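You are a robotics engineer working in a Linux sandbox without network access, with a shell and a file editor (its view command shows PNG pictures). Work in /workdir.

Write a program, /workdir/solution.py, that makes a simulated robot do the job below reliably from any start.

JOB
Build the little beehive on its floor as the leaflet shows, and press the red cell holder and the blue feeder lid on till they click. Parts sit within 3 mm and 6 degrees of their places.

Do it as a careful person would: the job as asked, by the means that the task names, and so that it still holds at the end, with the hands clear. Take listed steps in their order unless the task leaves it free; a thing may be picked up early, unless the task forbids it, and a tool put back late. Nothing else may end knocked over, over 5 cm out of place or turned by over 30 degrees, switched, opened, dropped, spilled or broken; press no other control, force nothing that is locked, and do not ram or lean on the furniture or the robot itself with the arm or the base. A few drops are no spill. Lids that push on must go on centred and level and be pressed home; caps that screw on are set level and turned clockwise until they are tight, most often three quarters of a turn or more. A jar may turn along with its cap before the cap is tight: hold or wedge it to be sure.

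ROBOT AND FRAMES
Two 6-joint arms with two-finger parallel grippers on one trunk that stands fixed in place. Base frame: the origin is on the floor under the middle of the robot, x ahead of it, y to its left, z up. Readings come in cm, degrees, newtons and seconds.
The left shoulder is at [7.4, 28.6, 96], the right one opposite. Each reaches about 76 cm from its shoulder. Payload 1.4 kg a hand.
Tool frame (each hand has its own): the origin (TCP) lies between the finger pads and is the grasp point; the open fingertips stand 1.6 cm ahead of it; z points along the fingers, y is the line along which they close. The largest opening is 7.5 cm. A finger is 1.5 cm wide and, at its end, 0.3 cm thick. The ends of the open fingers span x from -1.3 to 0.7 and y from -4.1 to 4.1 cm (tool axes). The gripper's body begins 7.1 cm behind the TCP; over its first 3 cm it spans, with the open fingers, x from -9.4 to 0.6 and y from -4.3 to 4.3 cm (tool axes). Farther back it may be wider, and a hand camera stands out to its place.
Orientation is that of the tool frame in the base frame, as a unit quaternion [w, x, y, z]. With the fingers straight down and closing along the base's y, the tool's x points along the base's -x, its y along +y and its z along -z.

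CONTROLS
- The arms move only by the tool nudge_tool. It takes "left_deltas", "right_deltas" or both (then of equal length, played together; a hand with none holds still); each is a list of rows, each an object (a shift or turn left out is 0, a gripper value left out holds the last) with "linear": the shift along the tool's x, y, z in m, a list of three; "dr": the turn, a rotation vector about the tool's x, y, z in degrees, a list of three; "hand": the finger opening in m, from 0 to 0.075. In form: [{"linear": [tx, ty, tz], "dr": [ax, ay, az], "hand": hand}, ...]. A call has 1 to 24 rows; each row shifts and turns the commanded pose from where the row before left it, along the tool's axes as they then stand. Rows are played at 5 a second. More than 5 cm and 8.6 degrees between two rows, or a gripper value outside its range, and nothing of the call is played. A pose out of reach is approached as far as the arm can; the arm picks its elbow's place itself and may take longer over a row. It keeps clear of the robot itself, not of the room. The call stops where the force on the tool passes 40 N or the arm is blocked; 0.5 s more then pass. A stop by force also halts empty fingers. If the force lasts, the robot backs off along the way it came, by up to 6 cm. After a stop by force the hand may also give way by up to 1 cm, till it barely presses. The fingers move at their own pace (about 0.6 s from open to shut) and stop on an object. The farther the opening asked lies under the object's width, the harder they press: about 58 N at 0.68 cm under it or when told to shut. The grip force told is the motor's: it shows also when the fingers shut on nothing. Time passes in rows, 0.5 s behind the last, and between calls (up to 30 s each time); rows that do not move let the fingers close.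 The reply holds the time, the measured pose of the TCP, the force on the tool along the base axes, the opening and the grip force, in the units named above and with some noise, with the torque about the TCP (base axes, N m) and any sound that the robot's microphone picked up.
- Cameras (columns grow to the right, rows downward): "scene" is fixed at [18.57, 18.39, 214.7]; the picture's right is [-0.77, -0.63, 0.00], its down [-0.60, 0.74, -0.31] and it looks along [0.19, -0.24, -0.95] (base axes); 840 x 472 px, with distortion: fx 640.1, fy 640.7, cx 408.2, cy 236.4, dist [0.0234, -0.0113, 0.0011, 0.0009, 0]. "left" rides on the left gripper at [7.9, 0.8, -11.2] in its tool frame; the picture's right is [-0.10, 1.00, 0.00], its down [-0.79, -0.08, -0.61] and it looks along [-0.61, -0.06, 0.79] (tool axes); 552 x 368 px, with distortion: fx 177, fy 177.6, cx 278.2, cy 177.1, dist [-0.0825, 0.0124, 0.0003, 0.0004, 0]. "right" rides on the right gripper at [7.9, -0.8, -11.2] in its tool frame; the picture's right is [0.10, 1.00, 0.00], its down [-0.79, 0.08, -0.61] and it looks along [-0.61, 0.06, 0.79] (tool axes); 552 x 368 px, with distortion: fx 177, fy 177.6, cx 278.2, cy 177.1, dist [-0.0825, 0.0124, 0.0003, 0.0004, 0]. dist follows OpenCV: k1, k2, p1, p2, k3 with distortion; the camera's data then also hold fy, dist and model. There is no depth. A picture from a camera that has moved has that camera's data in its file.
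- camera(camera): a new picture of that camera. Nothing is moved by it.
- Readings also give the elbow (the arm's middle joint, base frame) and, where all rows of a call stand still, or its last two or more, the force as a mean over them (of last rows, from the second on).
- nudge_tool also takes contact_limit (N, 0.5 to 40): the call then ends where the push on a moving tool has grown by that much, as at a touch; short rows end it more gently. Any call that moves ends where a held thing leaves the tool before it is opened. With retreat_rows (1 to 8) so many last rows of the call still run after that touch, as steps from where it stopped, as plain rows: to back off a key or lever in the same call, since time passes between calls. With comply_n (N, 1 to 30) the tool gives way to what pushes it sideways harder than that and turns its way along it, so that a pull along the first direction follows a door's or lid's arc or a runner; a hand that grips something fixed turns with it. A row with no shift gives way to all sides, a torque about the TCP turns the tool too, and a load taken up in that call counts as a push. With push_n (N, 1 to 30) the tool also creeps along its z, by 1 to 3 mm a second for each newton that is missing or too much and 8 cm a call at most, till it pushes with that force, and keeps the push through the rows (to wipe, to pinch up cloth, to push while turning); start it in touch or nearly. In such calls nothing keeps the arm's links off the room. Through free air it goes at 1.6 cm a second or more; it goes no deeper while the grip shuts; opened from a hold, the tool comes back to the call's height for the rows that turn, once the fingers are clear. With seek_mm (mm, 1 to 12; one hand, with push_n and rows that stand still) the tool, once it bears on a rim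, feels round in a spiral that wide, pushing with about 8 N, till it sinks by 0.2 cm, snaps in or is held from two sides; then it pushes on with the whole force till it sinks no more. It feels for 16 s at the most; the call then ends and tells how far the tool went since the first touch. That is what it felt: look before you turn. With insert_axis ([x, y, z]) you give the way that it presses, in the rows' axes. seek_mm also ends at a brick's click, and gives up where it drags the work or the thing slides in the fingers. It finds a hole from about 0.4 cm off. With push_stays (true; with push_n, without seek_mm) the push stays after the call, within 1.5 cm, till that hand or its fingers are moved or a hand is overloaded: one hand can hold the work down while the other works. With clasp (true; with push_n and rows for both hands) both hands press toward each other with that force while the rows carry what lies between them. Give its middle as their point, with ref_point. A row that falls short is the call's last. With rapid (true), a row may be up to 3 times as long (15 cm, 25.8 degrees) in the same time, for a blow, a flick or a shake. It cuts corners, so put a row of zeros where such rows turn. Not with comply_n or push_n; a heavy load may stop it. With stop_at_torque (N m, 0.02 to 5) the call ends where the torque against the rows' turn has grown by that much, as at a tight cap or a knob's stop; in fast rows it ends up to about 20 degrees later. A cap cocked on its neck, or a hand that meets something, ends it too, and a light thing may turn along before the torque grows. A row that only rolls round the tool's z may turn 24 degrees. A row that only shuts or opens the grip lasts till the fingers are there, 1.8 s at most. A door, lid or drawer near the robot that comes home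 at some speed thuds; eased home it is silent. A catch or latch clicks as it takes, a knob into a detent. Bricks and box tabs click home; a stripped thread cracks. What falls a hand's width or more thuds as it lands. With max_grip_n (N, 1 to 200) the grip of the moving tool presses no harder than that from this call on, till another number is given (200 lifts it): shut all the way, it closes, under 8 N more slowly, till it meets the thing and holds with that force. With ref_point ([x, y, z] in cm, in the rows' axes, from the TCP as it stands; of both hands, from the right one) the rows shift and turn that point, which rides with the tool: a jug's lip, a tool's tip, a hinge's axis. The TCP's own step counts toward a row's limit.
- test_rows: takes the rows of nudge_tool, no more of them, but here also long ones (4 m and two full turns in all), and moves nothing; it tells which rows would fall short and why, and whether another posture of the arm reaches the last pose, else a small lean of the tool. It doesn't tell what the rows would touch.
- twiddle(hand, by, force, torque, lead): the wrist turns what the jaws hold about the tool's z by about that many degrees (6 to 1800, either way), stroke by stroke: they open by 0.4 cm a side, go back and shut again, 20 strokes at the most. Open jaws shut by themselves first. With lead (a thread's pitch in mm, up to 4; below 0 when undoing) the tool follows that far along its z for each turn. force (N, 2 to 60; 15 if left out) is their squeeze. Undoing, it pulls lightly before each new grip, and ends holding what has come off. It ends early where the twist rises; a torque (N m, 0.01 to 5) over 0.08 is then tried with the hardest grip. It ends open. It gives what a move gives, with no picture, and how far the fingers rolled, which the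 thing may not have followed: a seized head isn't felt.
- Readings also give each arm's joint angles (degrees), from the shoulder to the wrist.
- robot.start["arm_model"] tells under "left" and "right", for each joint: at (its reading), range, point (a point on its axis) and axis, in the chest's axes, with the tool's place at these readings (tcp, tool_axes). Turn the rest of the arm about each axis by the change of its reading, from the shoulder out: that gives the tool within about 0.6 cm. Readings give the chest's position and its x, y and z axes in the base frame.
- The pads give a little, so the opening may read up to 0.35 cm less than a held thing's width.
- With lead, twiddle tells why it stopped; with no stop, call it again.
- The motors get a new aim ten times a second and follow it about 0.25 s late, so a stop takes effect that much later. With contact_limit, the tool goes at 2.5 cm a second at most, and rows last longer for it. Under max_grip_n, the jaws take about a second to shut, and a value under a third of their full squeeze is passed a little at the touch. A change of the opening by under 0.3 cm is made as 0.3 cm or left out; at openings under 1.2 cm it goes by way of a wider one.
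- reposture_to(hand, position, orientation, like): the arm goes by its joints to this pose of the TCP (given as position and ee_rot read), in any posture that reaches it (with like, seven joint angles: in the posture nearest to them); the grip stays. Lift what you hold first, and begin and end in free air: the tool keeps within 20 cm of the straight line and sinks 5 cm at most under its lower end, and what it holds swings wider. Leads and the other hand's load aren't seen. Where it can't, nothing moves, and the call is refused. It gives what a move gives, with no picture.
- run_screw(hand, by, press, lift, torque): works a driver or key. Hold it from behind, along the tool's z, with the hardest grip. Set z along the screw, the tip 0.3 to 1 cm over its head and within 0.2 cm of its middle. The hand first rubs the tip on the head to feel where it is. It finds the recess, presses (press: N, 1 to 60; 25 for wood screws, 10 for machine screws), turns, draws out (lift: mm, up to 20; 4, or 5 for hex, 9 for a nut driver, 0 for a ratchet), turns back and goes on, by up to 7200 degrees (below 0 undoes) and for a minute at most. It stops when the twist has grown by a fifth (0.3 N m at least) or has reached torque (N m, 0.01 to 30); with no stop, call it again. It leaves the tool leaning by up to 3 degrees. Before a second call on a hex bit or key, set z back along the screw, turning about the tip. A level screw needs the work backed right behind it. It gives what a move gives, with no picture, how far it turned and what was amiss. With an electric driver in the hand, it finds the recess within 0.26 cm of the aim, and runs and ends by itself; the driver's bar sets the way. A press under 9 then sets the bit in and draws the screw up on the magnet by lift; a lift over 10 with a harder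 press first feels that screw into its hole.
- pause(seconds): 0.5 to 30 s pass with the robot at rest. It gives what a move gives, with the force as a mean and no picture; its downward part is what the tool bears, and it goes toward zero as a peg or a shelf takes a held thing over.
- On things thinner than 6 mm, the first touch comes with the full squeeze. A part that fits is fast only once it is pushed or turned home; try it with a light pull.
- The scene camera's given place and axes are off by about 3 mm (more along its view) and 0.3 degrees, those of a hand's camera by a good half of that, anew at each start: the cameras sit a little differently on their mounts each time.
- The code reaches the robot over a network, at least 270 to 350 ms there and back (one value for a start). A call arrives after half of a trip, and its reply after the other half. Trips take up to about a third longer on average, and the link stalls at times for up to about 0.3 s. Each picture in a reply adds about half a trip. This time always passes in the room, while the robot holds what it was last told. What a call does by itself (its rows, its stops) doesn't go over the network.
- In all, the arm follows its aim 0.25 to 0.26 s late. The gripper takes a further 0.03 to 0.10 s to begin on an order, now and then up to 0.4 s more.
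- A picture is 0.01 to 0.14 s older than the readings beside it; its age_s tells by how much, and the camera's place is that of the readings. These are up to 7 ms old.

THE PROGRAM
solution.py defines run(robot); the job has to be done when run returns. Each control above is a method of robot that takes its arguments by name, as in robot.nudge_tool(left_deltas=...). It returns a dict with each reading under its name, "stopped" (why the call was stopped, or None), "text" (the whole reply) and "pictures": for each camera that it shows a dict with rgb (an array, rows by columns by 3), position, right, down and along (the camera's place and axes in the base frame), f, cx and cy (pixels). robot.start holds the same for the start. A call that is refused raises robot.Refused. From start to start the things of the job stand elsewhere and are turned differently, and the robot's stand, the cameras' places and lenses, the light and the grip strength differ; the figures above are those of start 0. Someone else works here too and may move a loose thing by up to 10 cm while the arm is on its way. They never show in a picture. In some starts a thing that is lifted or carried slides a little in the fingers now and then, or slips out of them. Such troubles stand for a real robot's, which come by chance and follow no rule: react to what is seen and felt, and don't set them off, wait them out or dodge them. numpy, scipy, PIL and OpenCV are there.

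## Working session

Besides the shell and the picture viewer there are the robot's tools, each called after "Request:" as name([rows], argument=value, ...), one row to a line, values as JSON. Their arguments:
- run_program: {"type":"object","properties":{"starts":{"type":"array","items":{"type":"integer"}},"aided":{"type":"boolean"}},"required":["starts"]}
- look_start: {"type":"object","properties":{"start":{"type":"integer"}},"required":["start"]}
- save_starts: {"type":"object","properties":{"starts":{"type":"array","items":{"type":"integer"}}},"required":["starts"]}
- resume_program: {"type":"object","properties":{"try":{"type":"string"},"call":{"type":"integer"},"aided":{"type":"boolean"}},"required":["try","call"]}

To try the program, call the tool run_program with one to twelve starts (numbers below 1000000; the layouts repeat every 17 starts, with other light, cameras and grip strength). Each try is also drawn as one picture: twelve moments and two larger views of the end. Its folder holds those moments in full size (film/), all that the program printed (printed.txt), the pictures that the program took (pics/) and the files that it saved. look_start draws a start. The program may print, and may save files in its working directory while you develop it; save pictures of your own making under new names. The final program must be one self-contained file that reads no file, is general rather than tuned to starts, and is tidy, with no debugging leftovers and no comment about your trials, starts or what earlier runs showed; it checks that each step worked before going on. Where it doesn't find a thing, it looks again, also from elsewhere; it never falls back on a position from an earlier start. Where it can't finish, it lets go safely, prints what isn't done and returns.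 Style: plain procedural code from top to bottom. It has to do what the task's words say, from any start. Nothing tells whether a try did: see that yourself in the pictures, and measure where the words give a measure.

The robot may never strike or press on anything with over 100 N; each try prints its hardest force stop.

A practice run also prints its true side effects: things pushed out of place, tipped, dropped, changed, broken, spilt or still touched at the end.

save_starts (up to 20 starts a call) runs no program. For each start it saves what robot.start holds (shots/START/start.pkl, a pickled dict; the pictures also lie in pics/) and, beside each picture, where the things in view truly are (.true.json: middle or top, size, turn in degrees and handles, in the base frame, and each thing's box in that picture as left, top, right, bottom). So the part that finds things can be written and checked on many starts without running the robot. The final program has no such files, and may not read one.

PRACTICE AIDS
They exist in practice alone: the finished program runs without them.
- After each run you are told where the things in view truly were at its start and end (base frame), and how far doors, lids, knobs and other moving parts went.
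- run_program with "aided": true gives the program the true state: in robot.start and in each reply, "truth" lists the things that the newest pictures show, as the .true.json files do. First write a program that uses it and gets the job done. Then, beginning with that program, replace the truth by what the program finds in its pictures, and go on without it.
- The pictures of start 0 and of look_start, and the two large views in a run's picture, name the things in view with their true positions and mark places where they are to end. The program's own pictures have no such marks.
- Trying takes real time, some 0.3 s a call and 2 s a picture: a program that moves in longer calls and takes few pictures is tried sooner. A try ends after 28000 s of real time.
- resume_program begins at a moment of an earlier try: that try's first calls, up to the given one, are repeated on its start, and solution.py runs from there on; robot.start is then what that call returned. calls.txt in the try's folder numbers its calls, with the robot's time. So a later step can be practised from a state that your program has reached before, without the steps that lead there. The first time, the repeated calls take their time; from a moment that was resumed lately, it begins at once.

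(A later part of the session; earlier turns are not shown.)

```bash
cd /workdir && cat src/k_job.py dev/hook.py dev/core.py dev/e8.py
```

```text
# ---------------------------------------------------------------------------------------------------- picking, placing

HOVER = 4.5         # above a grasp
POISE = 0.45        # above a rim


def pick(robot, name, goal):
    """Takes a part up, in a grasp that also suits the goal."""
    plan = plan_grasp(name, goal)
    if not plan:
        raise Trouble(f"no hand can take the {name}")
    hand, grasp, sunk = plan["hand"], plan["grasp"], WORLD[name]["parent"] is not None
    go_to(robot, hand, shifted(z=HOVER) @ where(name) @ grasp, plan["opening"])
    for height, scale in ((2.2, 1), (0, 0.3)):
        look(robot, [hand], rest_spreads(name, scale))
        glide(robot, hand, shifted(z=height) @ where(name) @ grasp, twist=0.7)
    off = step_between(where(name) @ grasp, where(hand)) * (1, 0, 1, 0, 1, 0)
    set_grip(robot, hand, 0)
    if abs(ARMS[hand]["opening"] - plan["width"] + 0.1) > 0.5:
        set_grip(robot, hand, plan["opening"])
        raise Trouble(f"the fingers missed the {name}")
    put(name, where(hand) @ inverse(grasp @ stepped(off)), hand)
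    ARMS[hand]["width"] = plan["width"]
    lift(robot, hand, max(3.5, sunk * (PARTS[name]["lift"] + 1.5)), gently=sunk)
    look(robot, [hand], {name: slip_spread(name, 1)})


def holder_of(name):
    return WORLD[name]["parent"] if WORLD[name]["parent"] in HANDS else None


def nearest_turn(name, goal):
    """The goal, turned so that the part, which looks the same then, has the least turning left to do."""
    turn = yaw_of(inverse(goal) @ where(name))
    return goal @ turned(z=turn - wrapped(turn, 1e-3 if PARTS[name]["round"] else 360 / len(PARTS[name]["turns"])))


def tool_for(name, frame):
    """The pose of the tool that brings the part it holds to this pose."""
    return frame @ inverse(WORLD[name]["pose"])


def miss_of(name, frame, goal):
    """How far a part at this pose is from the goal: sideways and upward, each at the worst of its ends."""
    reach, key = SHAPES[name]["high"] * (1, 1, 0), PARTS[name]["key"]
    ends = key + corners((-1, 1), (-1, 1), (0,)) * reach * (0.7 if PARTS[name]["round"] else 1)
    off = into(nearest_turn(name, goal), carried(frame, ends)) - ends
    return length(off.mean(axis=0)[:2] if PARTS[name]["round"] else off[:, :2]).max(), off[:, 2].max()


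def carry_over(robot, name, goal):
    """Carries a held part to above the goal, turned as suits the arm best. Returns how far above."""
    part, hand = PARTS[name], holder_of(name)
    tools, height = tool_for(name, goal @ part["turns"]), max(part["lift"], 1.5) + 2
    costs = strain(hand, tools) + strain(hand, shifted(z=height) @ tools) / 2
    costs += [crowding(tool, ARMS[hand]["width"] + 0.6, others_than(name)) for tool in tools]
    go_to(robot, hand, shifted(z=height) @ tools[costs.argmin()])
    return height


def let_go(robot, name, carrier):
    """Opens the hand as far as there is room, and lifts it off the part."""
    hand = holder_of(name)
    put(name, where(name), carrier)
    width = ARMS[hand]["width"]
    gap = next((gap for gap in (2.2, 1.4, 1.0) if hand_room(where(hand), width + gap, others_than(name)) > 0.1), 0.6)
    set_grip(robot, hand, width + gap)
    lift(robot, hand, HOVER)


def set_down(robot, name, spot):
    """Takes a part to a pose on the table."""
    if spot is None:
        raise Trouble(f"there is no room for the {name}")
    if not holder_of(name):
        pick(robot, name, spot)
    hand = holder_of(name)
    carry_over(robot, name, spot)
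    look(robot, [hand], {name: slip_spread(name, 1)})
    goal = tool_for(name, nearest_turn(name, spot))
    glide(robot, hand, shifted(z=0.5) @ goal, twist=1.0, within=0.5)
    sink(robot, hand, shifted(z=-0.3) @ goal, twist=1.0)
    let_go(robot, name, None)
    put(name, shifted(*where(name)[:2, 3], TABLE) @ turned(z=yaw_of(where(name))))
    look(robot, [hand], rest_spreads(name, 0.6))


# ----------------------------------------------------------------------------------------------------------- building

def watch(robot, name, scale=0.4):
    """Looks with both hands' cameras at a held part and at what it is to go on."""
    carrier = PARTS[name]["carrier"]
    spreads = {name: slip_spread(name, scale), "floor": table_spread("floor", 0.3 * scale, 2 * scale)}
    if carrier != "floor":
        spreads[carrier] = seat_spread(carrier, 0.3) * (1, 1, 0.1, 0.1, 0.1, 0.5)
    look(robot, HANDS, spreads)


def key_point(name):
    return carried(WORLD[name]["pose"], PARTS[name]["key"])


def twist_of(name):
    return 3.0 if PARTS[name]["round"] else 2.5 / SHAPES[name]["high"][:2].max()


def over_seat(name, height, offset=(0, 0)):
    """The tool's pose with the held part so far off its seat."""
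    return tool_for(name, shifted(*offset, height) @ nearest_turn(name, seat_of(name)))


def shoulder_turn(name, drop):
    """The change of the shoulder alone that lowers a held part by drop. No other move is as steady."""
    return -drop / point_rates(holder_of(name), key_point(name))[2, 1] * SHOULDER


def height_of(name):
    """How far a part is above its seat."""
    return (carried(where(name), PARTS[name]["key"]) - carried(seat_of(name), PARTS[name]["key"]))[2]


def miss_at_rim(name, rim, offset):
    """How far aside a held part would pass the rim if the shoulder lowered it."""
    hand = holder_of(name)
    tool = true_tool(hand, ARMS[hand]["joints"] + shoulder_turn(name, height_of(name) - rim))
    return miss_of(name, tool @ WORLD[name]["pose"], shifted(*offset) @ seat_of(name))[0]


def poise(robot, name, rim, offset):
    """Brings a held part to just above a rim, where the shoulder alone will take it in."""
    hand = holder_of(name)
    for _ in range(5):
        if miss_at_rim(name, rim, offset) < 0.065 and height_of(name) < rim + POISE + 0.35:
            return
        rates = point_rates(hand, key_point(name))
        rates[:2] -= np.outer(rates[:2, 1] / rates[2, 1], rates[2])
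        rates /= np.array([0.03, 0.03, 0.16, 0.7, 0.7, twist_of(name)])[:, None]
        wanted = joints_to_read(hand, over_seat(name, rim, offset)) + shoulder_turn(name, -POISE) - ARMS[hand]["joints"]
        change = best_change(rates, wanted, 0)
        if not change.any():
            return
        creep(robot, hand, change, run_up=True)


def pass_rim(robot, name, rim):
    """Lines a held part up over a rim and lowers it past; where it catches, it tries again a little aside."""
    hand, part = holder_of(name), PARTS[name]
    for attempt in range(6):
        offset = 0.05 * max(attempt - 1, 0) ** 0.7 * np.array([np.cos(2.4 * attempt), np.sin(2.4 * attempt)])
        if attempt or height_of(name) > rim + POISE + 0.5:
            glide(robot, hand, over_seat(name, rim + POISE + 0.25), key_point(name), twist_of(name), 0.35)
            watch(robot, name)
        for _ in range(4):
            poise(robot, name, rim, offset)
            watch(robot, name)
            if miss_at_rim(name, rim, offset) < 0.09:
                break
        creep(robot, hand, shoulder_turn(name, height_of(name) - rim + 0.5), free=False)
        watch(robot, name)
        aside, above = miss_of(name, where(name), seat_of(name))
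        if above < rim - 0.12 or part["clicks"] and aside < 0.15:
            return
    raise Trouble(f"the {name} won't go in")


def press_home(robot, name):
    """Presses a held part down, harder and harder, till it clicks. Returns whether it did."""
    for force in (8, 14, 20, 26, 31, 35):
        if "click" not in HEARD:
            bear_down(robot, holder_of(name), force)
    bear_down(robot, holder_of(name), 0)
    return "click" in HEARD


def build_in(robot, name):
    """Takes a part to its seat in the hive, and makes sure that it sits there."""
    part = PARTS[name]
    if not holder_of(name):
        if not plan_grasp(name, seat_of(name)):
            set_down(robot, name, choose_spot(name, where("floor")))
        pick(robot, name, seat_of(name))
    hand = holder_of(name)
    height = carry_over(robot, name, seat_of(name))
    travel(robot, other_hand(hand), plan_watch(hand, name, height), 7.5)
    watch(robot, name, 1)
    if part["lift"] > part["rims"][0] + 3:
        for height in (part["lift"] + 0.8, (part["lift"] + part["rims"][0]) / 2 + 1):
            glide(robot, hand, over_seat(name, height), WORLD[name]["pose"][:3, 3], twist_of(name))
            watch(robot, name)
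    HEARD.clear()
    for rim in part["rims"]:
        pass_rim(robot, name, rim)
    sink(robot, hand, over_seat(name, 0), key_point(name), twist_of(name))
    home = not part["clicks"] or press_home(robot, name)
    let_go(robot, name, part["carrier"])
    look(robot, HANDS, rest_spreads(name, 1))
    aside, above = miss_of(name, where(name), seat_of(name))
    if not home or aside > 0.35 or above > 0.3:
        raise Trouble(f"the {name} doesn't sit right")
    seat = nearest_turn(name, seat_of(name))
    put(name, seat @ stepped(step_between(seat, where(name)) * (1, 1, 0, 0, 0, 1)), part["carrier"])
    BUILT.append(name)


def prepare_site(robot):
    """Puts the floor where both arms can work on it, after setting aside the small parts that lie there."""
    site, in_way = choose_site()
    for name in in_way:
        set_down(robot, name, choose_spot(name, site))
    if not np.allclose(site, where("floor"), atol=0.3):
        set_down(robot, "floor", site)


def back_off(robot):
    """Raises the hands clear of everything, with what they hold."""
    for hand in HANDS:
        bear_down(robot, hand, 0)
        for step in range(4):
            if way_cost(hand, [ARMS[hand]["joints"]], [])[0] > 6:
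                lift(robot, hand, 3.5, gently=step == 0)


def run(robot):
    wake_arms(robot)
    survey(robot, list(SURE), 2)
    prepared, troubled, setbacks = False, False, []
    while len(BUILT) < len(ORDER):
        name = ORDER[len(BUILT)]
        try:
            if troubled or not {"floor", name} <= set(things()):
                back_off(robot)
                survey(robot, ["floor", name])
            for lost in {"floor", name} - set(things()):
                raise Trouble(f"the {lost} can't be found")
            for held in set(held_by("left") + held_by("right")) - {name}:
                set_down(robot, held, choose_spot(held, where("floor")))
            if not prepared:
                prepare_site(robot)
            prepared, troubled = True, False
            build_in(robot, name)
        except (Trouble, robot.Refused) as trouble:
            troubled = True
            setbacks.append(name)
            print("Setback:", trouble)
            if setbacks.count(name) > 5:
                print("Not done:", ", ".join(ORDER[len(BUILT):]))
                break
    for hand in HANDS:
        park(robot, hand)


# ---- development hooks
import pickle, time, copy, traceback
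np.set_printoptions(precision=2, suppress=True, linewidth=200)
LOG = []; DEV = {'truth': {}, 'call': 0, 'pics': [], 't': 0, 'cpu': time.process_time(), 'max': 4, 'n': 0}
_TN={'hive floor':'floor','floor grille':'grille','entrance block':'block','brood box':'box','dummy board':'dummy','crown board':'crown','feeder dish':'dish','feeder cup':'cup','hive roof':'roof','queen cell holder':'holder','feeder lid':'lid','frame stand':'stand'}
_txt = open('trace.txt', 'w')
def say(*a):
    print(f"[{DEV['call']} {DEV['t']:.0f}s]", *a, file=_txt, flush=True)
_STD = ('t:', 'left_', 'right_', 'chest ', 'left joints', 'right joints')
class Spy:
    def __init__(s, r): s.r = r; s.start = r.start; s.Refused = r.Refused
    def __getattr__(s, k):
        def f(**kw):
            DEV['call'] += 1
            try: r = getattr(s.r, k)(**kw)
            except s.Refused as e: say('REFUSED', k, e); raise
            if r.get('truth'): DEV['truth'] = r['truth']
            if k == 'camera':
                c = kw['camera']; DEV['pics'].append((DEV['call'], c, {a: b for a, b in r['pictures'][c].items() if a != 'rgb'}))
            elif k == 'test_rows':
                if 'short' in r['text'] and any('short' in a for a in r): say('TEST', r['text'][:400])
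            else:
                DEV['t'] = r.get('t', DEV['t']); DEV['reply'] = r
                LOG.append(('call', DEV['call'], k, {a: b for a, b in r.items() if a not in ('text', 'pictures', 'truth')}, {h: ARMS[h]['command'] for h in HANDS}))
                if r['stopped']: say('STOPPED', k, r['stopped'])
                for l in r['text'].split('\n'):
                    if l.strip() and not l.startswith(_STD): say('TEXT', l[:300])
            return r
        return f
def _state(): return copy.deepcopy((WORLD, ARMS, TABLE_TINT, BUILT))
def _wrap(name, after):
    f = globals()[name]
    def g(*a, **k):
        r = f(*a, **k); after(r, *a, **k); return r
    globals()[name] = g
_fit_views = fit_views
def fit_views(views, spreads, bold=1):
    s0 = _state(); t = time.process_time(); fit = _fit_views(views, spreads, bold); t = time.process_time() - t
    LOG.append(('look', DEV['call'], DEV['pics'][-len(views):], s0, _state(), spreads, fit, DEV['truth'], bold))
    out = f'look{"" if bold == 1 else " BOLD" + str(bold)} {t:.1f}s all {overall(fit):.2f}'
    for h in HANDS:
        d = step_between(s0[0][h]['pose'], where(h))
        if np.abs(d).max() > 1e-6: out += f' {h[0]}:{length(d[:3]):.2f},{length(d[3:]):.1f}'
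    for n in spreads:
        d = step_between(s0[0][n]['pose'], WORLD[n]['pose']); c = colour_seen(views, n)
        out += f' | {n} n{fit[n][0]} s{fit[n][1]:.2f} c{c[1]:.2f} e{evidence(views, fit, n):.2f} d{length(d[:3]):.2f},{length(d[3:]):.1f}'
        if n in PARTS and PARTS[n]['carrier'] in things() and n not in BUILT:
            e = step_between(nearest_turn(n, seat_of(n)) @ shifted(*PARTS[n]['key']), where(n) @ shifted(*PARTS[n]['key']))
            if length(e[:2]) < 3: out += f' MISS {e}'
    say(out); return fit
_creep = creep
def creep(robot, hand, change, free=True, run_up=False):
    b = copy.deepcopy(ARMS[hand]); r = _creep(robot, hand, change, free, run_up); c = ARMS[hand]
    LOG.append(('creep', DEV['call'], hand, change, b, copy.deepcopy(c), free, run_up))
    J = jacobian(hand, b['joints'])[:3]
    say('   creep', hand[0], 'RU' * run_up, 'ask', J @ change, 'got', J @ (c['joints'] - b['joints']), 'dq', change, 'err', c['joints'] - b['joints'] - change); return r
_wrap('find', lambda r, v, n: say('find', n, len(v), f'{r:.2f}', where(n)[:3, 3], f'{yaw_of(where(n)):.0f}'))
_wrap('plan_grasp', lambda r, n, g, *a, **k: say('plan', n, r and (r['hand'], f"{r['cost']:.1f} pitch {180 - tilt_of(r['grasp']):.0f} open {r['opening']}")))
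_wrap('choose_site', lambda r: say('site', r[0][:3, 3], yaw_of(r[0]), r[1]))
_wrap('travel', lambda r, ro, h, g, *a, **k: say('travel', h, np.round(g), 'err', ARMS[h]['joints'] - g))
_wrap('set_grip', lambda r, ro, h, o, *a, **k: say('grip', h, o, ARMS[h]['opening'], DEV['reply'][h + '_grasp_force']))
_wrap('bear_down', lambda r, ro, h, f: say('bear', f, r[h + '_contact_force'], where(h)[:3, 3]))
_wrap('poise', lambda r, ro, n, rim, o: say(f'poised {n} miss {miss_at_rim(n, rim, o):.3f} h {height_of(n) - rim:.2f}'))
_wrap('survey', lambda r, *a, **k: LOG.append(('ground', DEV['call'], copy.deepcopy(GROUND), _state())))
_wrap('stay_put', lambda r, ro, h, re: say('RESYNC', h))
def _done(tag):
    def f(r, ro, n=None, *a, **k):
        say(f'=== {tag} {n} {r}')
        if tag == 'build_in': pickle.dump(LOG, open('log.pkl', 'wb'))
    return f
for _n in ('pick', 'pass_rim', 'press_home', 'set_down', 'build_in'): _wrap(_n, _done(_n))
class _Abort(Exception): pass
def _trouble(self, *a):
    Exception.__init__(self, *a); say('TROUBLE', *a); DEV['n'] += 1
Trouble.__init__ = _trouble
_back_off = back_off
def back_off(robot):
    if DEV['n'] > DEV['max']: raise _Abort()
    _back_off(robot)
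_run = run
def run(robot):
    try: _run(Spy(robot))
    except _Abort: print('aborted')
    except Exception: say(traceback.format_exc()); print(traceback.format_exc()[-600:])
    pickle.dump(LOG, open('log.pkl', 'wb')); print('built', len(BUILT), 'cpu', round(time.process_time() - DEV['cpu']))
import sys,glob,pickle,json,time
sys.path.insert(0,'/workdir/dev')
for f in sorted(glob.glob('/workdir/src/*.py')): exec(compile(open(f).read(),f,'exec'))
np.set_printoptions(precision=2,suppress=True,linewidth=170)
TN={'hive floor':'floor','floor grille':'grille','entrance block':'block','brood box':'box','dummy board':'dummy','crown board':'crown','feeder dish':'dish','feeder cup':'cup','hive roof':'roof','queen cell holder':'holder','feeder lid':'lid','frame stand':'stand'}
def truth(th):
    out={};k=0
    for t in th:
        n=TN.get(t['name'])
        if t['name']=='comb frame': k+=1;n=f'frame {k}'
        if n is None: continue
        out[n]=shifted(*t['centre'][:2],t['foot_top_z'][0])@turned(z=t['yaw'])@shifted(y=1.5*(n=='floor'))
    return out
def draw(view,names,sc=2,flip=True):
    im=cv2.resize(view['image'].astype(np.uint8)[...,::-1],None,fx=sc,fy=sc,interpolation=cv2.INTER_CUBIC)
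    for n,(p,a) in visible_edges(view,names).items():
        for u in project(view,carried(where(n),p))[0]:
            cv2.circle(im,tuple(np.rint(((u+.5)*sc-.5)*8).astype(int).tolist()),5,(255,0,255),-1,cv2.LINE_AA,3)
    return np.ascontiguousarray(im[::-1,::-1]) if flip and 'scene' not in view['camera'] else im
def save(ims,nc,name='s'):
    H=max(i.shape[0] for i in ims);W=max(i.shape[1] for i in ims)
    ims=[np.pad(i,((0,H-i.shape[0]),(0,W-i.shape[1]),(0,0))) for i in ims]
    while len(ims)%nc: ims.append(ims[0]*0)
    cv2.imwrite(f'/workdir/v/{name}.png',np.vstack([np.hstack(ims[i:i+nc]) for i in range(0,len(ims),nc)]))
def setarm(r,st):
    for h in HANDS:
        ARMS[h].update(joints=read_joints(r,h),opening=r[h+'_opening']);put(h,tool_at(h,ARMS[h]['joints']))
        WORLD[h+' camera']={'parent':h,'pose':inverse(tool_at(h,read_joints(st,h)))@camera_pose(st['pictures'][h])}
    put('scene camera',camera_pose(st['pictures']['scene']))
def plot(series,title='',W=300,H=220):
    im=np.full((H,W,3),255,np.uint8);lo=min(np.min(s) for s in series);hi=max(np.max(s) for s in series)+1e-6;n=max(len(s) for s in series)
    for s,c in zip(series,[(0,0,0),(0,0,255),(255,0,0),(0,160,0),(200,0,200),(0,140,255)]):
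        P=np.c_[10+np.arange(len(s))*(W-20)/max(1,n-1),H-10-(np.array(s)-lo)/(hi-lo)*(H-35)].astype(np.int32)
        cv2.polylines(im,[P],False,c,1,cv2.LINE_AA)
        for p in P: cv2.circle(im,tuple(p.tolist()),1,c,-1)
    cv2.putText(im,f'{title} {lo:.2f}..{hi:.2f}',(5,15),0,.45,(0,0,0),1);cv2.rectangle(im,(0,0),(W-1,H-1),(128,128,128));return im
def load(s):
    WORLD.clear();put('nowhere',np.eye(4));st=pickle.load(open(f'/workdir/shots/{s}/start.pkl','rb'));setarm(st,st)
    return st,truth(json.load(open(f'/workdir/shots/{s}/pics/000_scene.true.json'))['things'])
import copy
_LOGS={}
def getlog(run):
    if run not in _LOGS: _LOGS[run]=pickle.load(open(f'/workdir/runs/{run}/log.pkl','rb'))
    return _LOGS[run]
def looks(run): return [e for e in getlog(run) if e[0]=='look']
def restore(run,call,after=True):
    e=next(e for e in looks(run) if e[1]>=call);W,A=copy.deepcopy(e[4 if after else 3])[:2]
    WORLD.clear();WORLD.update(W)
    if len(e[3])>2: TABLE_TINT.update(e[4][2]);BUILT[:]=e[4][3]
    for g in getlog(run):
        if g[0]=='ground' and g[1]<=e[1]+3: GROUND.update(g[2])
    for h in HANDS: ARMS[h].clear();ARMS[h].update(A[h])
    V=[]
    for c,cam,meta in e[2]:
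        f=picfile(run,c);assert cam in f;V.append(make_view(cam,{**meta,'rgb':cv2.imread(f)[...,::-1]}))
    return V,e
def crop(view,point,half=60,sc=5,names=None):
    u=np.rint(project(view,np.array([point],float))[0][0]).astype(int);out=[]
    for ns in ([],) if names is None else ([],names):
        im=np.pad(draw(view,ns,sc,False),((300*sc,)*2,(300*sc,)*2,(0,0)));x,y=(np.clip(u,-150,700)+300)*sc
        im=im[y-half*sc*3//4:y+half*sc*3//4,x-half*sc:x+half*sc];out.append(np.ascontiguousarray(im[::-1,::-1]) if 'scene' not in view['camera'] else im)
    return out

_PF={}
def picfile(run,c):
    if run not in _PF:
        calls=[p[0] for e in looks(run) for p in e[2]]+[e[1] for e in getlog(run) if e[0]=='pic']
        allc=[int(l.split()[0]) for l in open(f'/workdir/runs/{run}/calls.txt') if l.split()[-1]=='camera' or 'camera' in l]
        fs=sorted((f for f in glob.glob(f'/workdir/runs/{run}/pics/*.png') if '/000_' not in f),key=lambda f:int(f.split('/')[-1].split('_')[0]))
        _PF[run]=dict(zip(allc[::-1],fs[::-1]))
    return _PF[run][c]
ORDER[:] = ['box', 'frame 1', 'crown', 'holder', 'dish', 'cup', 'lid', 'roof']; DEV['max'] = 2
_bi = build_in
def build_in(robot, name):
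    try: _bi(robot, name)
    except Trouble as e:
        if "sit right" not in str(e): raise
        print(e); DEV['n'] -= 1; BUILT.append(name)
```

```bash
cd /workdir && ls runs | tail -8; grep -v creep runs/012_start6/trace.txt | grep -v "stops so far" | cut -c1-230 | sed -n 1,400p | awk 'NR>95' | head -150
```

```text
010_start5
011_start0
011_start3
011_start5
012_start0
012_start13
012_start14
012_start6
[144 309s] travel right [-10.  15. 110.  46.  -3.  -9.] err [ 0.38  0.07 -0.04  0.66  0.97  0.11]
[145 309s] look 0.6s all 0.87 r:0.51,1.2 | stand n302 s0.87 c0.97 e0.85 d0.14,0.3 | frame 1 n129 s1.00 c0.99 e0.97 d0.02,0.1
[147 313s] look 0.4s all 0.88 r:0.08,0.3 | stand n299 s0.87 c0.96 e0.88 d0.01,0.0 | frame 1 n131 s0.98 c0.95 e0.96 d0.01,0.1
[149 318s] grip right 0 1.49 59.7
[154 328s] look 0.5s all 0.86 r:0.09,0.2 | frame 1 n91 s0.96 c0.87 e0.92 d0.09,0.7
[154 328s] === pick frame 1 None
[156 334s] travel right [34. 17. 86. 70.  4. 34.] err [-0.02 -0.23  0.73  0.25 -0.14 -0.55]
[158 338s] travel left [-22.  20. 104.  25.  61.  10.] err [ 0.24  0.55 -0.1   0.73  0.53  0.82]
[160 338s] look 1.5s all 0.86 l:0.19,1.1 r:0.28,1.0 | frame 1 n433 s0.82 c0.92 e0.81 d0.04,0.4 MISS [-0.6   0.35 10.08  0.48  1.42  0.64] | floor n453 s0.90 c0.48 e0.85 d0.08,0.1 | box n1097 s0.84 c0.83 e0.83 d0.02,0.1
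[163 342s] look 0.9s all 0.87 l:0.02,0.0 r:0.01,0.2 | frame 1 n410 s0.80 c0.93 e0.80 d0.02,0.1 MISS [-0.2   0.    9.08 -0.23  0.28  0.  ] | floor n486 s0.87 c0.49 e0.84 d0.01,0.0 | box n1157 s0.83 c0.84 e0.83 d0.01,0.0
[166 347s] look 1.0s all 0.88 l:0.01,0.1 r:0.02,0.1 | frame 1 n387 s0.76 c0.91 e0.76 d0.04,0.1 MISS [ 0.05 -0.02  5.47  0.59  0.09  0.04] | floor n502 s0.88 c0.42 e0.86 d0.02,0.1 | box n1101 s0.86 c0.83 e0.85 d0.01,0.1
[170 354s] look 0.8s all 0.88 l:0.02,0.0 r:0.05,0.0 | frame 1 n376 s0.86 c0.90 e0.86 d0.01,0.0 MISS [-0.02  0.01  1.66  0.15 -0.23 -0.01] | floor n493 s0.91 c0.40 e0.83 d0.01,0.0 | box n1074 s0.85 c0.83 e0.85 d0.01,0.0
[175 370s] poised frame 1 miss 0.087 h 0.50
[177 370s] look 0.9s all 0.87 l:0.03,0.1 r:0.05,0.2 | frame 1 n380 s0.85 c0.89 e0.84 d0.02,0.1 MISS [ 0.13 -0.14  1.53 -0.4  -0.82 -0.19] | floor n479 s0.89 c0.37 e0.79 d0.02,0.1 | box n1073 s0.84 c0.83 e0.84 d0.01,0.1
[180 374s] look 0.8s all 0.87 l:0.02,0.1 r:0.05,0.1 | frame 1 n357 s0.82 c0.88 e0.82 d0.01,0.1 MISS [-0.06  0.08  0.41  1.24  0.33 -0.05] | floor n470 s0.93 c0.33 e0.75 d0.01,0.0 | box n1075 s0.83 c0.85 e0.83 d0.01,0.1
[180 374s] === pass_rim frame 1 None
[182 379s] grip right 2.2 2.2 0.1
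[186 384s] look 0.9s all 0.88 l:0.04,0.2 r:0.07,0.1 | floor n497 s0.83 c0.35 e0.78 d0.06,0.1 | frame 1 n438 s0.90 c0.96 e0.90 d0.10,1.1 MISS [ 0.06  0.07 -0.01 -0.22  0.28 -0.1 ]
[186 384s] === build_in frame 1 None
[186 384s] plan crown ('left', '0.7 pitch 8 open 3.7')
[186 384s] plan crown ('left', '0.7 pitch 8 open 3.7')
[188 392s] travel left [-19.  20. 121.  33.  -2. -22.] err [-0.59 -0.27  0.21 -0.09  0.5   0.43]
[189 392s] look 0.5s all 0.81 l:0.60,1.0 | crown n415 s0.93 c0.59 e0.93 d0.06,0.0
[192 398s] look 0.3s all 0.79 l:0.10,0.2 | crown n437 s0.91 c0.51 e0.90 d0.01,0.0
[196 407s] grip left 0 1.33 60.1
[198 410s] look 0.3s all 0.78 l:0.06,0.3 | crown n383 s0.82 c0.56 e0.82 d0.09,0.4
[198 410s] === pick crown None
[200 416s] travel right [-15. -32. 110.  78.   0.   0.] err [-0.53 -0.04 -0.61 -0.06  0.03 -0.11]
[202 419s] STOPPED nudge_tool stopped in row 7 (left hand): the held thing left the tool; the commanded pose is now the measured one
[202 419s] TEXT stopped in row 7 (left hand): the held thing left the tool; the commanded pose is now the measured one
[203 420s] RESYNC left
[203 420s] TROUBLE the crown slipped out of the fingers
[204 421s] bear 0 [0.5, 0.3, -0.5] [28.95 19.13 93.77]
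[205 423s] bear 0 [0.6, 0.9, -1.6] [ 21.86 -34.88 105.9 ]
[207 427s] travel left [ 15. -32. 110.  78.   0.   0.] err [-0.38 -0.18  0.35 -0.69 -0.32 -0.2 ]
[209 429s] travel right [-15. -32. 110.  78.   0.   0.] err [-0.88 -0.02 -0.65 -0.02 -0.02 -0.1 ]
[212 429s] look 1.6s all 0.85 l:0.36,0.7 r:0.26,1.1
[212 429s] find crown 3 0.49 [28.5  20.52 74.  ] 89
[212 429s] plan crown ('left', '3.1 pitch 0 open 3.7')
[212 429s] plan crown ('left', '3.1 pitch 0 open 3.7')
[214 438s] travel left [-16.  18. 128.  37.   0. -16.] err [ 0.26 -0.33 -0.2   0.11  0.59  0.69]
[215 438s] look 0.4s all 0.80 l:0.34,0.5 | crown n429 s0.91 c0.51 e0.91 d0.05,0.1
[219 445s] look 0.3s all 0.77 l:0.05,0.2 | crown n425 s0.90 c0.61 e0.90 d0.02,0.0
[221 450s] grip left 0 1.33 59.8
[223 453s] look 0.3s all 0.75 l:0.03,0.1 | crown n388 s0.81 c0.57 e0.80 d0.06,0.1
[223 453s] === pick crown None
[225 459s] travel left [-44.  48.  52.  83.   1. -45.] err [ 0.22  0.08 -0.05 -0.09  0.3   0.44]
[227 465s] travel right [  3.  -1. 116.  58. -64. -84.] err [-0.7   0.32 -0.83  0.53  1.1  -0.05]
[229 465s] look 1.2s all 0.85 l:0.69,0.8 r:0.35,0.6 | crown n626 s0.89 c0.51 e0.88 d0.01,0.2 MISS [ 0.03 -0.34  2.84  0.12 -0.46 -0.15] | floor n121 s0.97 c0.00 e0.75 d0.11,0.1 | box n395 s0.75 c0.74 e0.78 d0.04,0.1
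[233 472s] look 0.8s all 0.83 l:0.07,0.3 r:0.05,0.1 | crown n628 s0.88 c0.53 e0.88 d0.01,0.1 MISS [0.09 0.14 1.34 0.36 0.2  0.31] | floor n121 s0.81 c0.18 e0.72 d0.05,0.2 | box n292 s0.79 c0.72 e0.77 d0.14,0.3
[238 487s] poised crown miss 0.027 h 0.50
[240 487s] look 0.8s all 0.83 l:0.06,0.3 r:0.07,0.1 | crown n630 s0.87 c0.54 e0.86 d0.00,0.1 MISS [-0.15 -0.19  1.27  0.2   0.46 -0.48] | floor n127 s0.95 c0.10 e0.70 d0.04,0.3 | box n289 s0.77 c0.76 e0.68 d0.05,0.1
[245 503s] poised crown miss 0.075 h 0.44
[247 503s] look 0.8s all 0.83 l:0.06,0.1 r:0.01,0.1 | crown n643 s0.86 c0.53 e0.86 d0.00,0.0 MISS [-0.14 -0.12  1.23 -0.07  1.01 -0.1 ] | floor n126 s0.93 c0.18 e0.72 d0.02,0.0 | box n292 s0.80 c0.79 e0.73 d0.02,0.0
[252 518s] poised crown miss 0.247 h 0.39
[254 518s] look 0.7s all 0.85 l:0.11,0.1 r:0.06,0.1 | crown n639 s0.90 c0.55 e0.89 d0.00,0.0 MISS [-0.01  0.19  1.14  0.86  0.28 -0.09] | floor n121 s0.92 c0.19 e0.72 d0.05,0.0 | box n220 s0.80 c0.63 e0.76 d0.02,0.1
[259 533s] poised crown miss 0.139 h 0.21
[261 533s] look 0.7s all 0.84 l:0.08,0.1 r:0.05,0.1 | crown n633 s0.88 c0.53 e0.87 d0.00,0.1 MISS [ 0.11 -0.07  0.96  0.17  0.24 -0.3 ] | floor n126 s0.95 c0.14 e0.71 d0.05,0.1 | box n278 s0.75 c0.75 e0.75 d0.03,0.1
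[264 537s] look 0.7s all 0.83 l:0.04,0.0 r:0.02,0.1 | crown n638 s0.87 c0.53 e0.87 d0.00,0.1 MISS [ 0.22 -0.02  0.92  0.35  0.01 -0.32] | floor n124 s0.91 c0.12 e0.70 d0.07,0.1 | box n273 s0.69 c0.74 e0.69 d0.02,0.1
[267 541s] look 0.7s all 0.82 l:0.04,0.2 r:0.04,0.0 | crown n637 s0.86 c0.53 e0.86 d0.00,0.1 MISS [ 0.09  0.01  1.55  0.49  0.11 -0.18] | floor n119 s0.92 c0.16 e0.71 d0.06,0.1 | box n297 s0.69 c0.75 e0.70 d0.01,0.0
[271 554s] poised crown miss 0.062 h 0.57
[273 554s] look 0.7s all 0.82 l:0.07,0.2 r:0.03,0.1 | crown n631 s0.86 c0.50 e0.86 d0.00,0.0 MISS [-0.16 -0.03  1.32  0.19  0.98 -0.09] | floor n124 s0.94 c0.10 e0.70 d0.02,0.0 | box n293 s0.77 c0.76 e0.76 d0.00,0.0
[274 558s] poised crown miss 0.045 h 0.47
[276 558s] look 0.7s all 0.83 l:0.01,0.1 r:0.02,0.0 | crown n634 s0.87 c0.55 e0.86 d0.00,0.0 MISS [-0.11 -0.08  1.22  0.09  0.64 -0.06] | floor n125 s0.96 c0.11 e0.70 d0.01,0.0 | box n290 s0.78 c0.74 e0.69 d0.00,0.0
[279 563s] look 0.8s all 0.83 l:0.04,0.1 r:0.02,0.0 | crown n640 s0.87 c0.49 e0.87 d0.01,0.0 MISS [-0.08  0.03  0.32  0.79  0.01 -0.12] | floor n125 s0.90 c0.11 e0.70 d0.05,0.0 | box n155 s0.79 c0.66 e0.79 d0.01,0.1
[279 563s] === pass_rim crown None
[282 570s] grip left 3.5 3.53 0.1
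[286 575s] look 0.8s all 0.84 l:0.05,0.1 r:0.13,0.2 | floor n113 s0.96 c0.09 e0.70 d0.02,0.0 | crown n731 s0.92 c0.56 e0.91 d0.08,0.7 MISS [-0.06  0.04  0.14  0.02  0.08 -0.1 ]
[286 575s] === build_in crown None
[286 575s] plan holder ('right', '0.0 pitch 8 open 5.199999999999999')
[286 575s] plan holder ('right', '0.0 pitch 8 open 5.199999999999999')
[288 584s] travel left [ 15. -32. 110.  78.   0.   0.] err [-0.33 -0.88 -0.67  0.4  -0.07 -0.48]
[291 591s] travel right [19. 46. 79. 47.  1. 12.] err [-0.7  -0.43 -0.45  0.49 -0.15 -0.39]
[292 591s] look 0.4s all 0.82 r:0.11,0.2 | holder n97 s0.78 c0.99 e0.77 d0.18,0.0
[295 597s] look 0.2s all 0.77 r:0.06,0.1 | holder n101 s0.80 c0.99 e0.79 d0.02,0.0
[297 602s] grip right 0 2.63 59.9
[299 605s] look 0.3s all 0.78 r:0.02,0.0 | holder n62 s0.98 c0.97 e0.93 d0.38,1.7
[299 605s] === pick holder None
[301 611s] travel right [46. 32. 73. 69.  7. 62.] err [-0.17 -0.97  0.85 -0.17 -0.09 -0.37]
[303 617s] travel left [-4. 37. 89. 60. 70. 13.] err [ 0.09 -0.83 -0.06  0.3  -0.47 -0.3 ]
[305 617s] look 1.4s all 0.83 l:0.66,1.8 r:0.21,0.4 | holder n119 s0.73 c0.88 e0.73 d0.13,1.0 MISS [ 0.05 -0.33  4.63 -0.07  0.74 -0.  ] | floor n166 s0.77 c0.65 e0.82 d0.06,0.3 | crown n675 s0.86 c0.54 e0.86 d0.05,0.1
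[308 622s] look 0.9s all 0.83 l:0.03,0.1 r:0.11,0.2 | holder n106 s0.72 c0.87 e0.72 d0.02,0.2 MISS [ 0.18 -0.15  1.5  -0.2  -0.53 -0.  ] | floor n183 s0.83 c0.54 e0.86 d0.05,0.0 | crown n595 s0.95 c0.51 e0.94 d0.05,0.0
[310 630s] poised holder miss 0.035 h 0.69
[312 630s] look 0.9s all 0.85 l:0.02,0.1 r:0.05,0.1 | holder n111 s0.77 c0.88 e0.76 d0.08,0.2 MISS [ 0.09  0.16  1.39  0.3  -0.08 -0.  ] | floor n181 s0.85 c0.62 e0.86 d0.01,0.0 | crown n599 s0.96 c0.55 e0.96 d0.03,0.0
[315 634s] look 0.9s all 0.85 l:0.03,0.0 r:0.04,0.1 | holder n96 s0.86 c0.90 e0.85 d0.06,0.1 MISS [ 0.06  0.01  0.56 -0.84  0.15 -0.  ] | floor n184 s0.86 c0.62 e0.87 d0.03,0.0 | crown n556 s0.97 c0.56 e0.96 d0.03,0.1
[315 634s] === pass_rim holder None
[318 642s] bear 8 [0.8, -0.4, 6.4] [33.75  0.55 89.32]
[319 644s] bear 14 [-0.4, 0.0, 10.6] [33.71  0.51 89.19]
[320 645s] bear 20 [0.2, -0.3, 17.5] [33.76  0.43 88.95]
[321 647s] TEXT heard: snap
[321 647s] bear 26 [0.5, 1.2, 23.0] [33.65  0.28 88.43]
[322 648s] bear 31 [0.7, 1.5, 27.9] [33.61  0.19 87.95]
[323 650s] bear 35 [0.9, 0.9, 31.8] [33.57  0.18 87.83]
[324 654s] bear 0 [-0.8, 0.1, 2.6] [33.79  0.53 88.88]
[324 654s] === press_home holder False
[325 656s] grip right 4.199999999999999 4.19 0.0
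[329 661s] look 0.9s all 0.83 l:0.05,0.1 r:0.05,0.1 | floor n183 s0.84 c0.64 e0.82 d0.04,0.0 | holder n183 s0.96 c0.90 e0.94 d0.22,1.0 MISS [ 0.   -0.05  0.08 -0.23 -0.57  0.  ]
[329 661s] TROUBLE the holder doesn't sit right
[329 661s] plan dish ('left', '1.7 pitch 22 open 7.5')
[329 661s] plan dish ('left', '1.7 pitch 22 open 7.5')
[331 669s] travel left [ -9.  31. 114.  55. -13.  34.] err [ 0.18 -1.34  0.34  0.31  1.21 -0.3 ]
[332 669s] look 0.4s all 0.82 l:0.18,1.0 | dish n390 s0.90 c0.34 e0.77 d0.06,0.0
[335 675s] look 0.2s all 0.85 l:0.03,0.2 | dish n393 s0.89 c0.38 e0.82 d0.03,0.0
[337 680s] grip left 0 5.87 60.2
[339 683s] look 0.2s all 0.82 l:0.25,0.3 | dish n376 s0.90 c0.44 e0.89 d0.07,0.9
[339 683s] === pick dish None
[341 690s] travel right [-15. -32. 110.  78.   0.   0.] err [-0.33 -0.43 -0.61 -0.67 -0.27  0.09]
[344 699s] travel left [-67.  41.  67.  71. -22.  98.] err [ 0.35 -0.29 -0.18  0.41  0.82 -0.05]
[346 704s] travel right [ -3.  40.  85.  75. -68. -31.] err [ 0.11 -0.17 -0.43 -0.02  0.56  0.09]
[348 704s] look 1.5s all 0.82 l:0.96,1.7 r:0.46,0.7 | dish n495 s0.88 c0.62 e0.87 d0.02,0.5 MISS [-0.11  0.04  3.43  1.44  0.48 -0.  ] | floor n111 s0.79 c0.30 e0.72 d0.22,0.7 | crown n445 s0.95 c0.51 e0.91 d0.04,0.2
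[351 710s] look 0.9s all 0.81 l:0.13,0.2 r:0.13,0.2 | dish n495 s0.91 c0.59 e0.90 d0.02,0.4 MISS [-0.07 -0.13  1.53 -0.1   0.26 -0.  ] | floor n118 s0.50 c0.33 e0.75 d0.02,0.0 | crown n406 s0.93 c0.56 e0.89 d0.03,0.1
[356 725s] poised dish miss 0.168 h 0.45
[358 725s] look 0.9s all 0.82 l:0.06,0.2 r:0.04,0.1 | dish n489 s0.89 c0.61 e0.88 d0.00,0.1 MISS [-0.05  0.02  1.04 -0.38  0.23  0.  ] | floor n112 s0.78 c0.29 e0.71 d0.02,0.2 | crown n393 s0.93 c0.53 e0.88 d0.04,0.1
[362 738s] poised dish miss 0.042 h 0.48
[364 738s] look 0.8s all 0.83 l:0.13,0.3 r:0.05,0.1 | dish n491 s0.85 c0.60 e0.84 d0.07,1.1 MISS [ 0.12  0.01  1.12 -0.69  0.45  0.  ] | floor n114 s0.81 c0.33 e0.75 d0.04,0.2 | crown n392 s0.95 c0.56 e0.90 d0.02,0.1
[368 750s] poised dish miss 0.052 h 0.46
[370 750s] look 0.9s all 0.82 l:0.06,0.1 r:0.02,0.1 | dish n488 s0.85 c0.62 e0.84 d0.03,0.7 MISS [-0.01 -0.12  1.06 -1.57  1.44  0.  ] | floor n111 s0.81 c0.27 e0.69 d0.01,0.1 | crown n393 s0.94 c0.52 e0.89 d0.01,0.1
[373 754s] look 0.9s all 0.82 l:0.03,0.2 r:0.03,0.1 | dish n490 s0.85 c0.57 e0.85 d0.03,0.5 MISS [-0.04  0.05  0.15 -0.78  2.24  0.  ] | floor n114 s0.80 c0.33 e0.75 d0.03,0.0 | crown n384 s0.93 c0.58 e0.88 d0.03,0.0
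[373 754s] === pass_rim dish None
[375 760s] grip left 8.2 7.45 0.1
[379 766s] look 0.9s all 0.81 l:0.20,0.2 r:0.05,0.2 | floor n116 s0.56 c0.28 e0.71 d0.02,0.3 | dish n690 s0.88 c0.45 e0.88 d0.12,0.5 MISS [ 0.11  0.04 -0.   -0.29 -0.29  0.  ]
[379 766s] === build_in dish None
[379 766s] plan cup ('right', '0.1 pitch 15 open 4.9')
[379 766s] plan cup ('right', '0.1 pitch 15 open 4.9')
[382 776s] travel left [ 15. -32. 110.  78.   0.   0.] err [-0.26 -0.8  -0.17 -0.68 -0.54  0.11]
[384 782s] travel right [ -5.  39.  91.  36.  -8. -26.] err [ 0.21 -0.38 -0.24  0.58 -0.74 -0.18]
[385 782s] look 0.4s all 0.89 r:0.47,1.1 | cup n97 s0.95 c0.99 e0.92 d0.04,0.0
[388 788s] look 0.2s all 0.83 r:0.10,0.2 | cup n97 s0.89 c0.99 e0.86 d0.02,0.0
[391 795s] grip right 0 2.38 59.9
[393 798s] look 0.2s all 0.87 r:0.12,0.2 | cup n59 s0.95 c0.95 e0.90 d0.33,0.9
[393 798s] === pick cup None
[395 804s] travel right [38. 13. 98. 54.  0.  4.] err [-0.14 -1.07  0.57 -0.23 -0.11 -0.12]
[398 812s] travel left [-38. -14. 118.  38.  36.  76.] err [ 0.41 -0.18 -0.07 -0.05 -0.56 -0.17]
[400 812s] look 1.3s all 0.82 l:0.88,0.8 r:0.38,0.7 | cup n107 s0.72 c0.81 e0.72 d0.13,3.5 MISS [-0.   -0.56  4.11 -2.01  2.23  0.  ] | floor n192 s0.83 c0.16 e0.65 d0.11,0.4 | dish n627 s0.87 c0.41 e0.85 d0.03,0.0
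[405 821s] look 0.9s all 0.82 l:0.04,0.1 r:0.06,0.1 | cup n98 s0.71 c0.83 e0.71 d0.01,0.1 MISS [-0.09 -0.1   1.87 -0.13  0.08 -0.  ] | floor n202 s0.91 c0.18 e0.66 d0.02,0.0 | dish n535 s0.87 c0.34 e0.76 d0.03,0.0
[409 834s] poised cup miss 0.029 h 0.48
[411 834s] look 0.9s all 0.82 l:0.03,0.1 r:0.05,0.0 | cup n100 s0.69 c0.85 e0.69 d0.04,0.1 MISS [ 0.11  0.01  1.9   0.39 -0.69  0.  ] | floor n197 s0.93 c0.22 e0.69 d0.01,0.0 | dish n535 s0.88 c0.34 e0.76 d0.01,0.0
[414 838s] look 0.9s all 0.82 l:0.02,0.0 r:0.03,0.0 | cup n100 s0.71 c0.81 e0.71 d0.02,0.1 MISS [-0.05 -0.08  0.99 -0.57  0.65  0.  ] | floor n205 s0.89 c0.20 e0.68 d0.01,0.0 | dish n505 s0.87 c0.27 e0.67 d0.01,0.0
[414 838s] === pass_rim cup None
[418 848s] grip right 3.5 3.55 0.1
[422 854s] look 0.8s all 0.73 l:0.03,0.1 r:0.03,0.1 | floor n181 s0.96 c0.17 e0.66 d0.00,0.1 | cup n126 s0.94 c0.76 e0.91 d0.34,1.8 MISS [-0.22 -0.22 -0.09 -0.33  1.44  0.  ]
[422 854s] === build_in cup None
[422 854s] plan lid ('left', '1.0 pitch 22 open 4.1')
[422 854s] plan lid ('left', '1.0 pitch 22 open 4.1')
[425 867s] travel left [  9.  24. 115.  39. -22. -83.] err [-0.4  -0.51  0.24  0.58  0.4   0.22]
[426 867s] look 0.3s all 0.72 l:0.88,1.6 | lid n244 s0.76 c1.00 e0.76 d0.12,0.0
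[430 874s] look 0.2s all 0.68 l:0.12,0.9 | lid n251 s0.70 c0.99 e0.70 d0.03,0.0
[433 882s] grip left 0 1.6 60.2
[435 884s] look 0.2s all 0.74 l:0.07,0.4 | lid n208 s0.77 c0.98 e0.77 d0.33,0.5
[435 884s] === pick lid None
```

```bash
cd /workdir && grep -v creep runs/012_start6/trace.txt | grep -v "stops so far" | cut -c1-260 | tail -32; cat dev/tp.py; cat dev/mock.py
```

```text
[448 915s] look 0.9s all 0.75 l:0.05,0.2 r:0.06,0.2 | lid n375 s0.72 c0.96 e0.72 d0.02,0.1 MISS [ 0.1  -0.09  0.93 -0.35 -0.73 -0.  ] | floor n73 s0.71 c0.55 e0.75 d0.03,0.1 | dish n382 s0.73 c0.14 e0.49 d0.04,0.0
[448 915s] look BOLD2.5 1.0s all 0.76 l:0.06,0.3 r:0.04,0.2 | lid n374 s0.74 c0.96 e0.73 d0.04,0.3 MISS [ 0.09 -0.06  0.91 -0.07 -0.91 -0.  ] | floor n74 s0.74 c0.55 e0.75 d0.05,0.1 | dish n385 s0.74 c0.14 e0.49 d0.04,0.0
[448 915s] look BOLD5 1.0s all 0.76 l:0.07,0.3 r:0.03,0.2 | lid n370 s0.72 c0.96 e0.72 d0.02,0.1 MISS [ 0.09 -0.08  0.91 -0.23 -0.79 -0.  ] | floor n73 s0.68 c0.54 e0.76 d0.04,0.1 | dish n388 s0.75 c0.14 e0.49 d0.05,0.1
[451 927s] poised lid miss 0.050 h 0.35
[453 927s] look 1.0s all 0.77 l:0.06,0.0 r:0.03,0.1 | lid n369 s0.72 c0.94 e0.72 d0.02,0.1 MISS [-0.03  0.07  0.76  0.24 -0.33 -0.  ] | floor n73 s0.74 c0.59 e0.80 d0.01,0.0 | dish n382 s0.81 c0.15 e0.50 d0.02,0.0
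[453 927s] look BOLD2.5 1.1s all 0.78 l:0.06,0.1 r:0.02,0.1 | lid n378 s0.74 c0.94 e0.74 d0.03,0.3 MISS [-0.03  0.07  0.76  0.52 -0.32 -0.  ] | floor n73 s0.77 c0.59 e0.81 d0.01,0.0 | dish n382 s0.82 c0.15 e0.50 d0.03,0.0
[453 927s] look BOLD5 1.1s all 0.77 l:0.06,0.1 r:0.02,0.1 | lid n374 s0.73 c0.94 e0.73 d0.04,0.3 MISS [-0.03  0.08  0.75  0.51 -0.4  -0.  ] | floor n73 s0.71 c0.59 e0.81 d0.01,0.0 | dish n381 s0.83 c0.15 e0.50 d0.03,0.1
[456 934s] look 0.9s all 0.78 l:0.09,0.4 r:0.03,0.1 | lid n339 s0.78 c0.93 e0.78 d0.09,0.3 MISS [ 0.03  0.05  0.08 -0.59  0.01  0.  ] | floor n72 s0.62 c0.46 e0.79 d0.03,0.1 | dish n281 s0.77 c0.13 e0.47 d0.01,0.0
[456 934s] look BOLD2.5 0.9s all 0.78 l:0.07,0.3 r:0.02,0.1 | lid n341 s0.80 c0.95 e0.79 d0.02,1.0 MISS [-0.   -0.01  0.15 -0.14 -1.08  0.  ] | floor n72 s0.69 c0.47 e0.78 d0.02,0.2 | dish n308 s0.75 c0.17 e0.52 d0.01,0.0
[456 934s] look BOLD5 0.9s all 0.78 l:0.07,0.3 r:0.01,0.1 | lid n342 s0.78 c0.95 e0.78 d0.03,1.1 MISS [-0.    0.    0.14 -0.09 -1.2   0.  ] | floor n72 s0.68 c0.47 e0.79 d0.03,0.2 | dish n306 s0.77 c0.17 e0.52 d0.03,0.1
[456 934s] === pass_rim lid None
[458 942s] bear 8 [-0.4, 0.8, 6.4] [33.91 -8.37 91.49]
[459 944s] bear 14 [0.6, -0.7, 12.5] [33.91 -8.26 91.35]
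[460 946s] TEXT heard: snap
[460 946s] bear 20 [-0.3, -0.6, 17.8] [33.77 -8.22 91.16]
[461 947s] bear 26 [-1.0, 2.0, 23.0] [33.64 -8.02 90.79]
[462 949s] bear 31 [-0.3, 0.1, 28.0] [33.59 -7.97 90.34]
[463 951s] STOPPED nudge_tool stopped in row 4 (left hand): the arm was blocked; the commanded pose is now the measured one
[463 951s] TEXT stopped in row 4 (left hand): the arm was blocked; the commanded pose is now the measured one
[464 952s] RESYNC left
[464 952s] TROUBLE the left arm was hindered
[465 953s] bear 0 [-0.7, 1.0, -0.8] [33.92 -8.44 91.49]
[468 959s] bear 0 [-2.3, 2.0, -0.3] [ 38.65 -18.33  95.82]
[470 966s] travel left [ 15. -32. 110.  78.   0.   0.] err [-0.47 -0.7  -0.79  0.3  -0.63 -0.19]
[472 970s] travel right [-15. -32. 110.  78.   0.   0.] err [ 0.81  0.12 -1.27 -0.1   0.39  0.4 ]
[475 970s] look 1.7s all 0.78 l:0.66,1.8 r:0.31,1.0 | lid n216 s0.88 c0.89 e0.87 d0.03,1.9
[477 981s] travel left [-54.  34.  69.  55.  -0.   0.] err [ 0.14 -0.41 -0.01  0.89  0.67  0.12]
[479 986s] travel right [ 31. -41. 122.  50. -11.  -8.] err [ 0.36  0.6  -1.56  1.31  1.   -0.03]
[481 986s] look 1.3s all 0.69 l:0.71,1.6 r:0.40,0.9 | lid n339 s0.85 c0.90 e0.84 d0.09,0.5 MISS [-0.03 -0.25  3.16 -1.15  0.27 -0.  ] | floor n80 s0.93 c0.37 e0.62 d0.11,0.1 | dish n457 s0.29 c0.04 e0.27 d0.07,0.0
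[481 986s] look BOLD2.5 1.3s all 0.70 l:0.72,1.6 r:0.43,0.9 | lid n346 s0.86 c0.90 e0.86 d0.09,0.7 MISS [-0.05 -0.23  3.15 -1.12  0.07  0.  ] | floor n75 s0.93 c0.37 e0.63 d0.10,0.1 | dish n456 s0.30 c0.04 e0.28 d0.11,0.0
[481 986s] look BOLD5 1.3s all 0.69 l:0.72,1.6 r:0.44,0.9 | lid n346 s0.86 c0.90 e0.85 d0.10,0.7 MISS [-0.09 -0.23  3.14 -1.13  0.08 -0.  ] | floor n79 s0.91 c0.37 e0.63 d0.10,0.1 | dish n462 s0.29 c0.04 e0.27 d0.14,0.0
[481 986s] TROUBLE the dish isn't where it was expected
from core import *
def setw(s):
    st,T=load(s)
    if 'stand' not in T: T['stand']=T['dummy']@shifted(z=-1.2)
    put('stand',T['stand'])
    for n,p in T.items(): put(n,p,'stand' if n in IN_STAND else None)
    v=make_view('scene',st['pictures']['scene']);learn_table_tint(v);GROUND['bare'][:]=0;map_ground(v)
    for h in HANDS:
        u=make_view(h,st['pictures'][h]);learn_table_tint(u);map_ground(u)
    GROUND['bare']|=(CELLS[:,0]>T['grille'][0,3]-4)&(CELLS[:,0]<62)&(abs(CELLS[:,1])<40)
    for h in HANDS: assume(h,REST[h])
    return T
if __name__=='__main__':
  for s in map(int,sys.argv[1:]):
    T=setw(s);t=time.time();site,way=choose_site();out=[f'{s} site {site[0,3]:.0f},{site[1,3]:.0f},{yaw_of(site):.0f} {time.time()-t:.0f}s']
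    for n in way:
        p=choose_spot(n,site);out.append(f'{n}->'+('None' if p is None else f'{p[0,3]:.0f},{p[1,3]:.0f}'))
        if p is not None: put(n,p)
    g=plan_grasp('floor',site);out.append('floor '+(f"{g['hand'][0]}{g['cost']:.0f}" if g else 'X'));put('floor',site)
    for n in ORDER:
        seat=site@seat_in_hive(n);g=plan_grasp(n,seat)
        out.append(n[:2]+':'+(f"{g['hand'][0]}{g['cost']:.0f}/{180-tilt_of(g['grasp']):.0f}" if g else 'X'))
        put(n,seat,PARTS[n]['carrier'])
    print(' '.join(out),f'{time.time()-t:.0f}s',flush=True)
import sys,os,pickle,json
sys.path.insert(0,'/workdir/dev');os.chdir('/tmp')
import core
exec(compile(open('/workdir/solution.py').read(),'solution.py','exec'))
s=int(sys.argv[1]);st,log=pickle.load(open(f'/workdir/runs/008_start{s}/log.pkl','rb'));P=log[1][1]
class R:
    Refused=KeyError
    def __init__(q): q.start=st;q.T={h:read_tool(st,h) for h in HANDS};q.o={h:7.5 for h in HANDS};q.t=0
    def rep(q):
        r={'stopped':None,'text':'t: click','t':q.t,'chest position':[0,0,96],'chest axes':np.eye(3)}
        for h in HANDS:
            T=q.T[h];j=joints_for(h,T);side=1 if h=='right' else -1
            r.update({h+'_position':T[:3,3],h+'_ee_rot':np.roll(Rotation.from_matrix(T[:3,:3]).as_quat(),1),h+'_opening':q.o[h],h+'_contact_force':0,h+'_grasp_force':0,h+'_joint angles':np.insert(j*[side,1,1,1,side,side]+[0,0,0,0,90,0],2,0)})
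        return r
    def nudge_tool(q,**k):
        for h in HANDS:
            rows=k.get(h+'_deltas',[]);assert len(rows)<=24
            for row in rows:
                assert length(np.array(row['linear']))<=.05 and length(np.array(row['dr']))<=8.6,row
                q.T[h]=q.T[h]@stepped(np.r_[np.array(row['linear'])*100,row['dr']]);q.t+=.2
                if 'hand' in row: q.o[h]=row['hand']*100 or W[0]
        q.t+=.85;return q.rep()
    def test_rows(q,**k):
        assert all(len(v)<=24 for v in k.values());return {'text':''}
    def reposture_to(q,**k): return q.rep()
    def camera(q,camera): q.t+=.5;return {'pictures':{camera:P[camera]}}
W=[0];_pg=plan_grasp
def plan_grasp(n,g):
    p=_pg(n,g)
    if p: W[0]=p['width']
    return p
_sv=survey
def survey(r,n,l=1):
    global fit_views
    SURVEY[:]=[(15,-25,110,75,0,0)];_sv(r,n);print(missing_things());f=fit_views
    def fit_views(v,sp,b=1):
        a=_state();fit=f(v,sp);WORLD.update(a[0]);[ARMS[h].update(a[1][h]) for h in HANDS];return fit
    globals()['evidence']=lambda *a:1
ORDER[:]=['grille','box','frame 1','crown','holder'];DEV['max']=1
SLACK*=0.01;SAG*=0
_run(Spy(R()));print(DEV['call'],DEV['t'])
```

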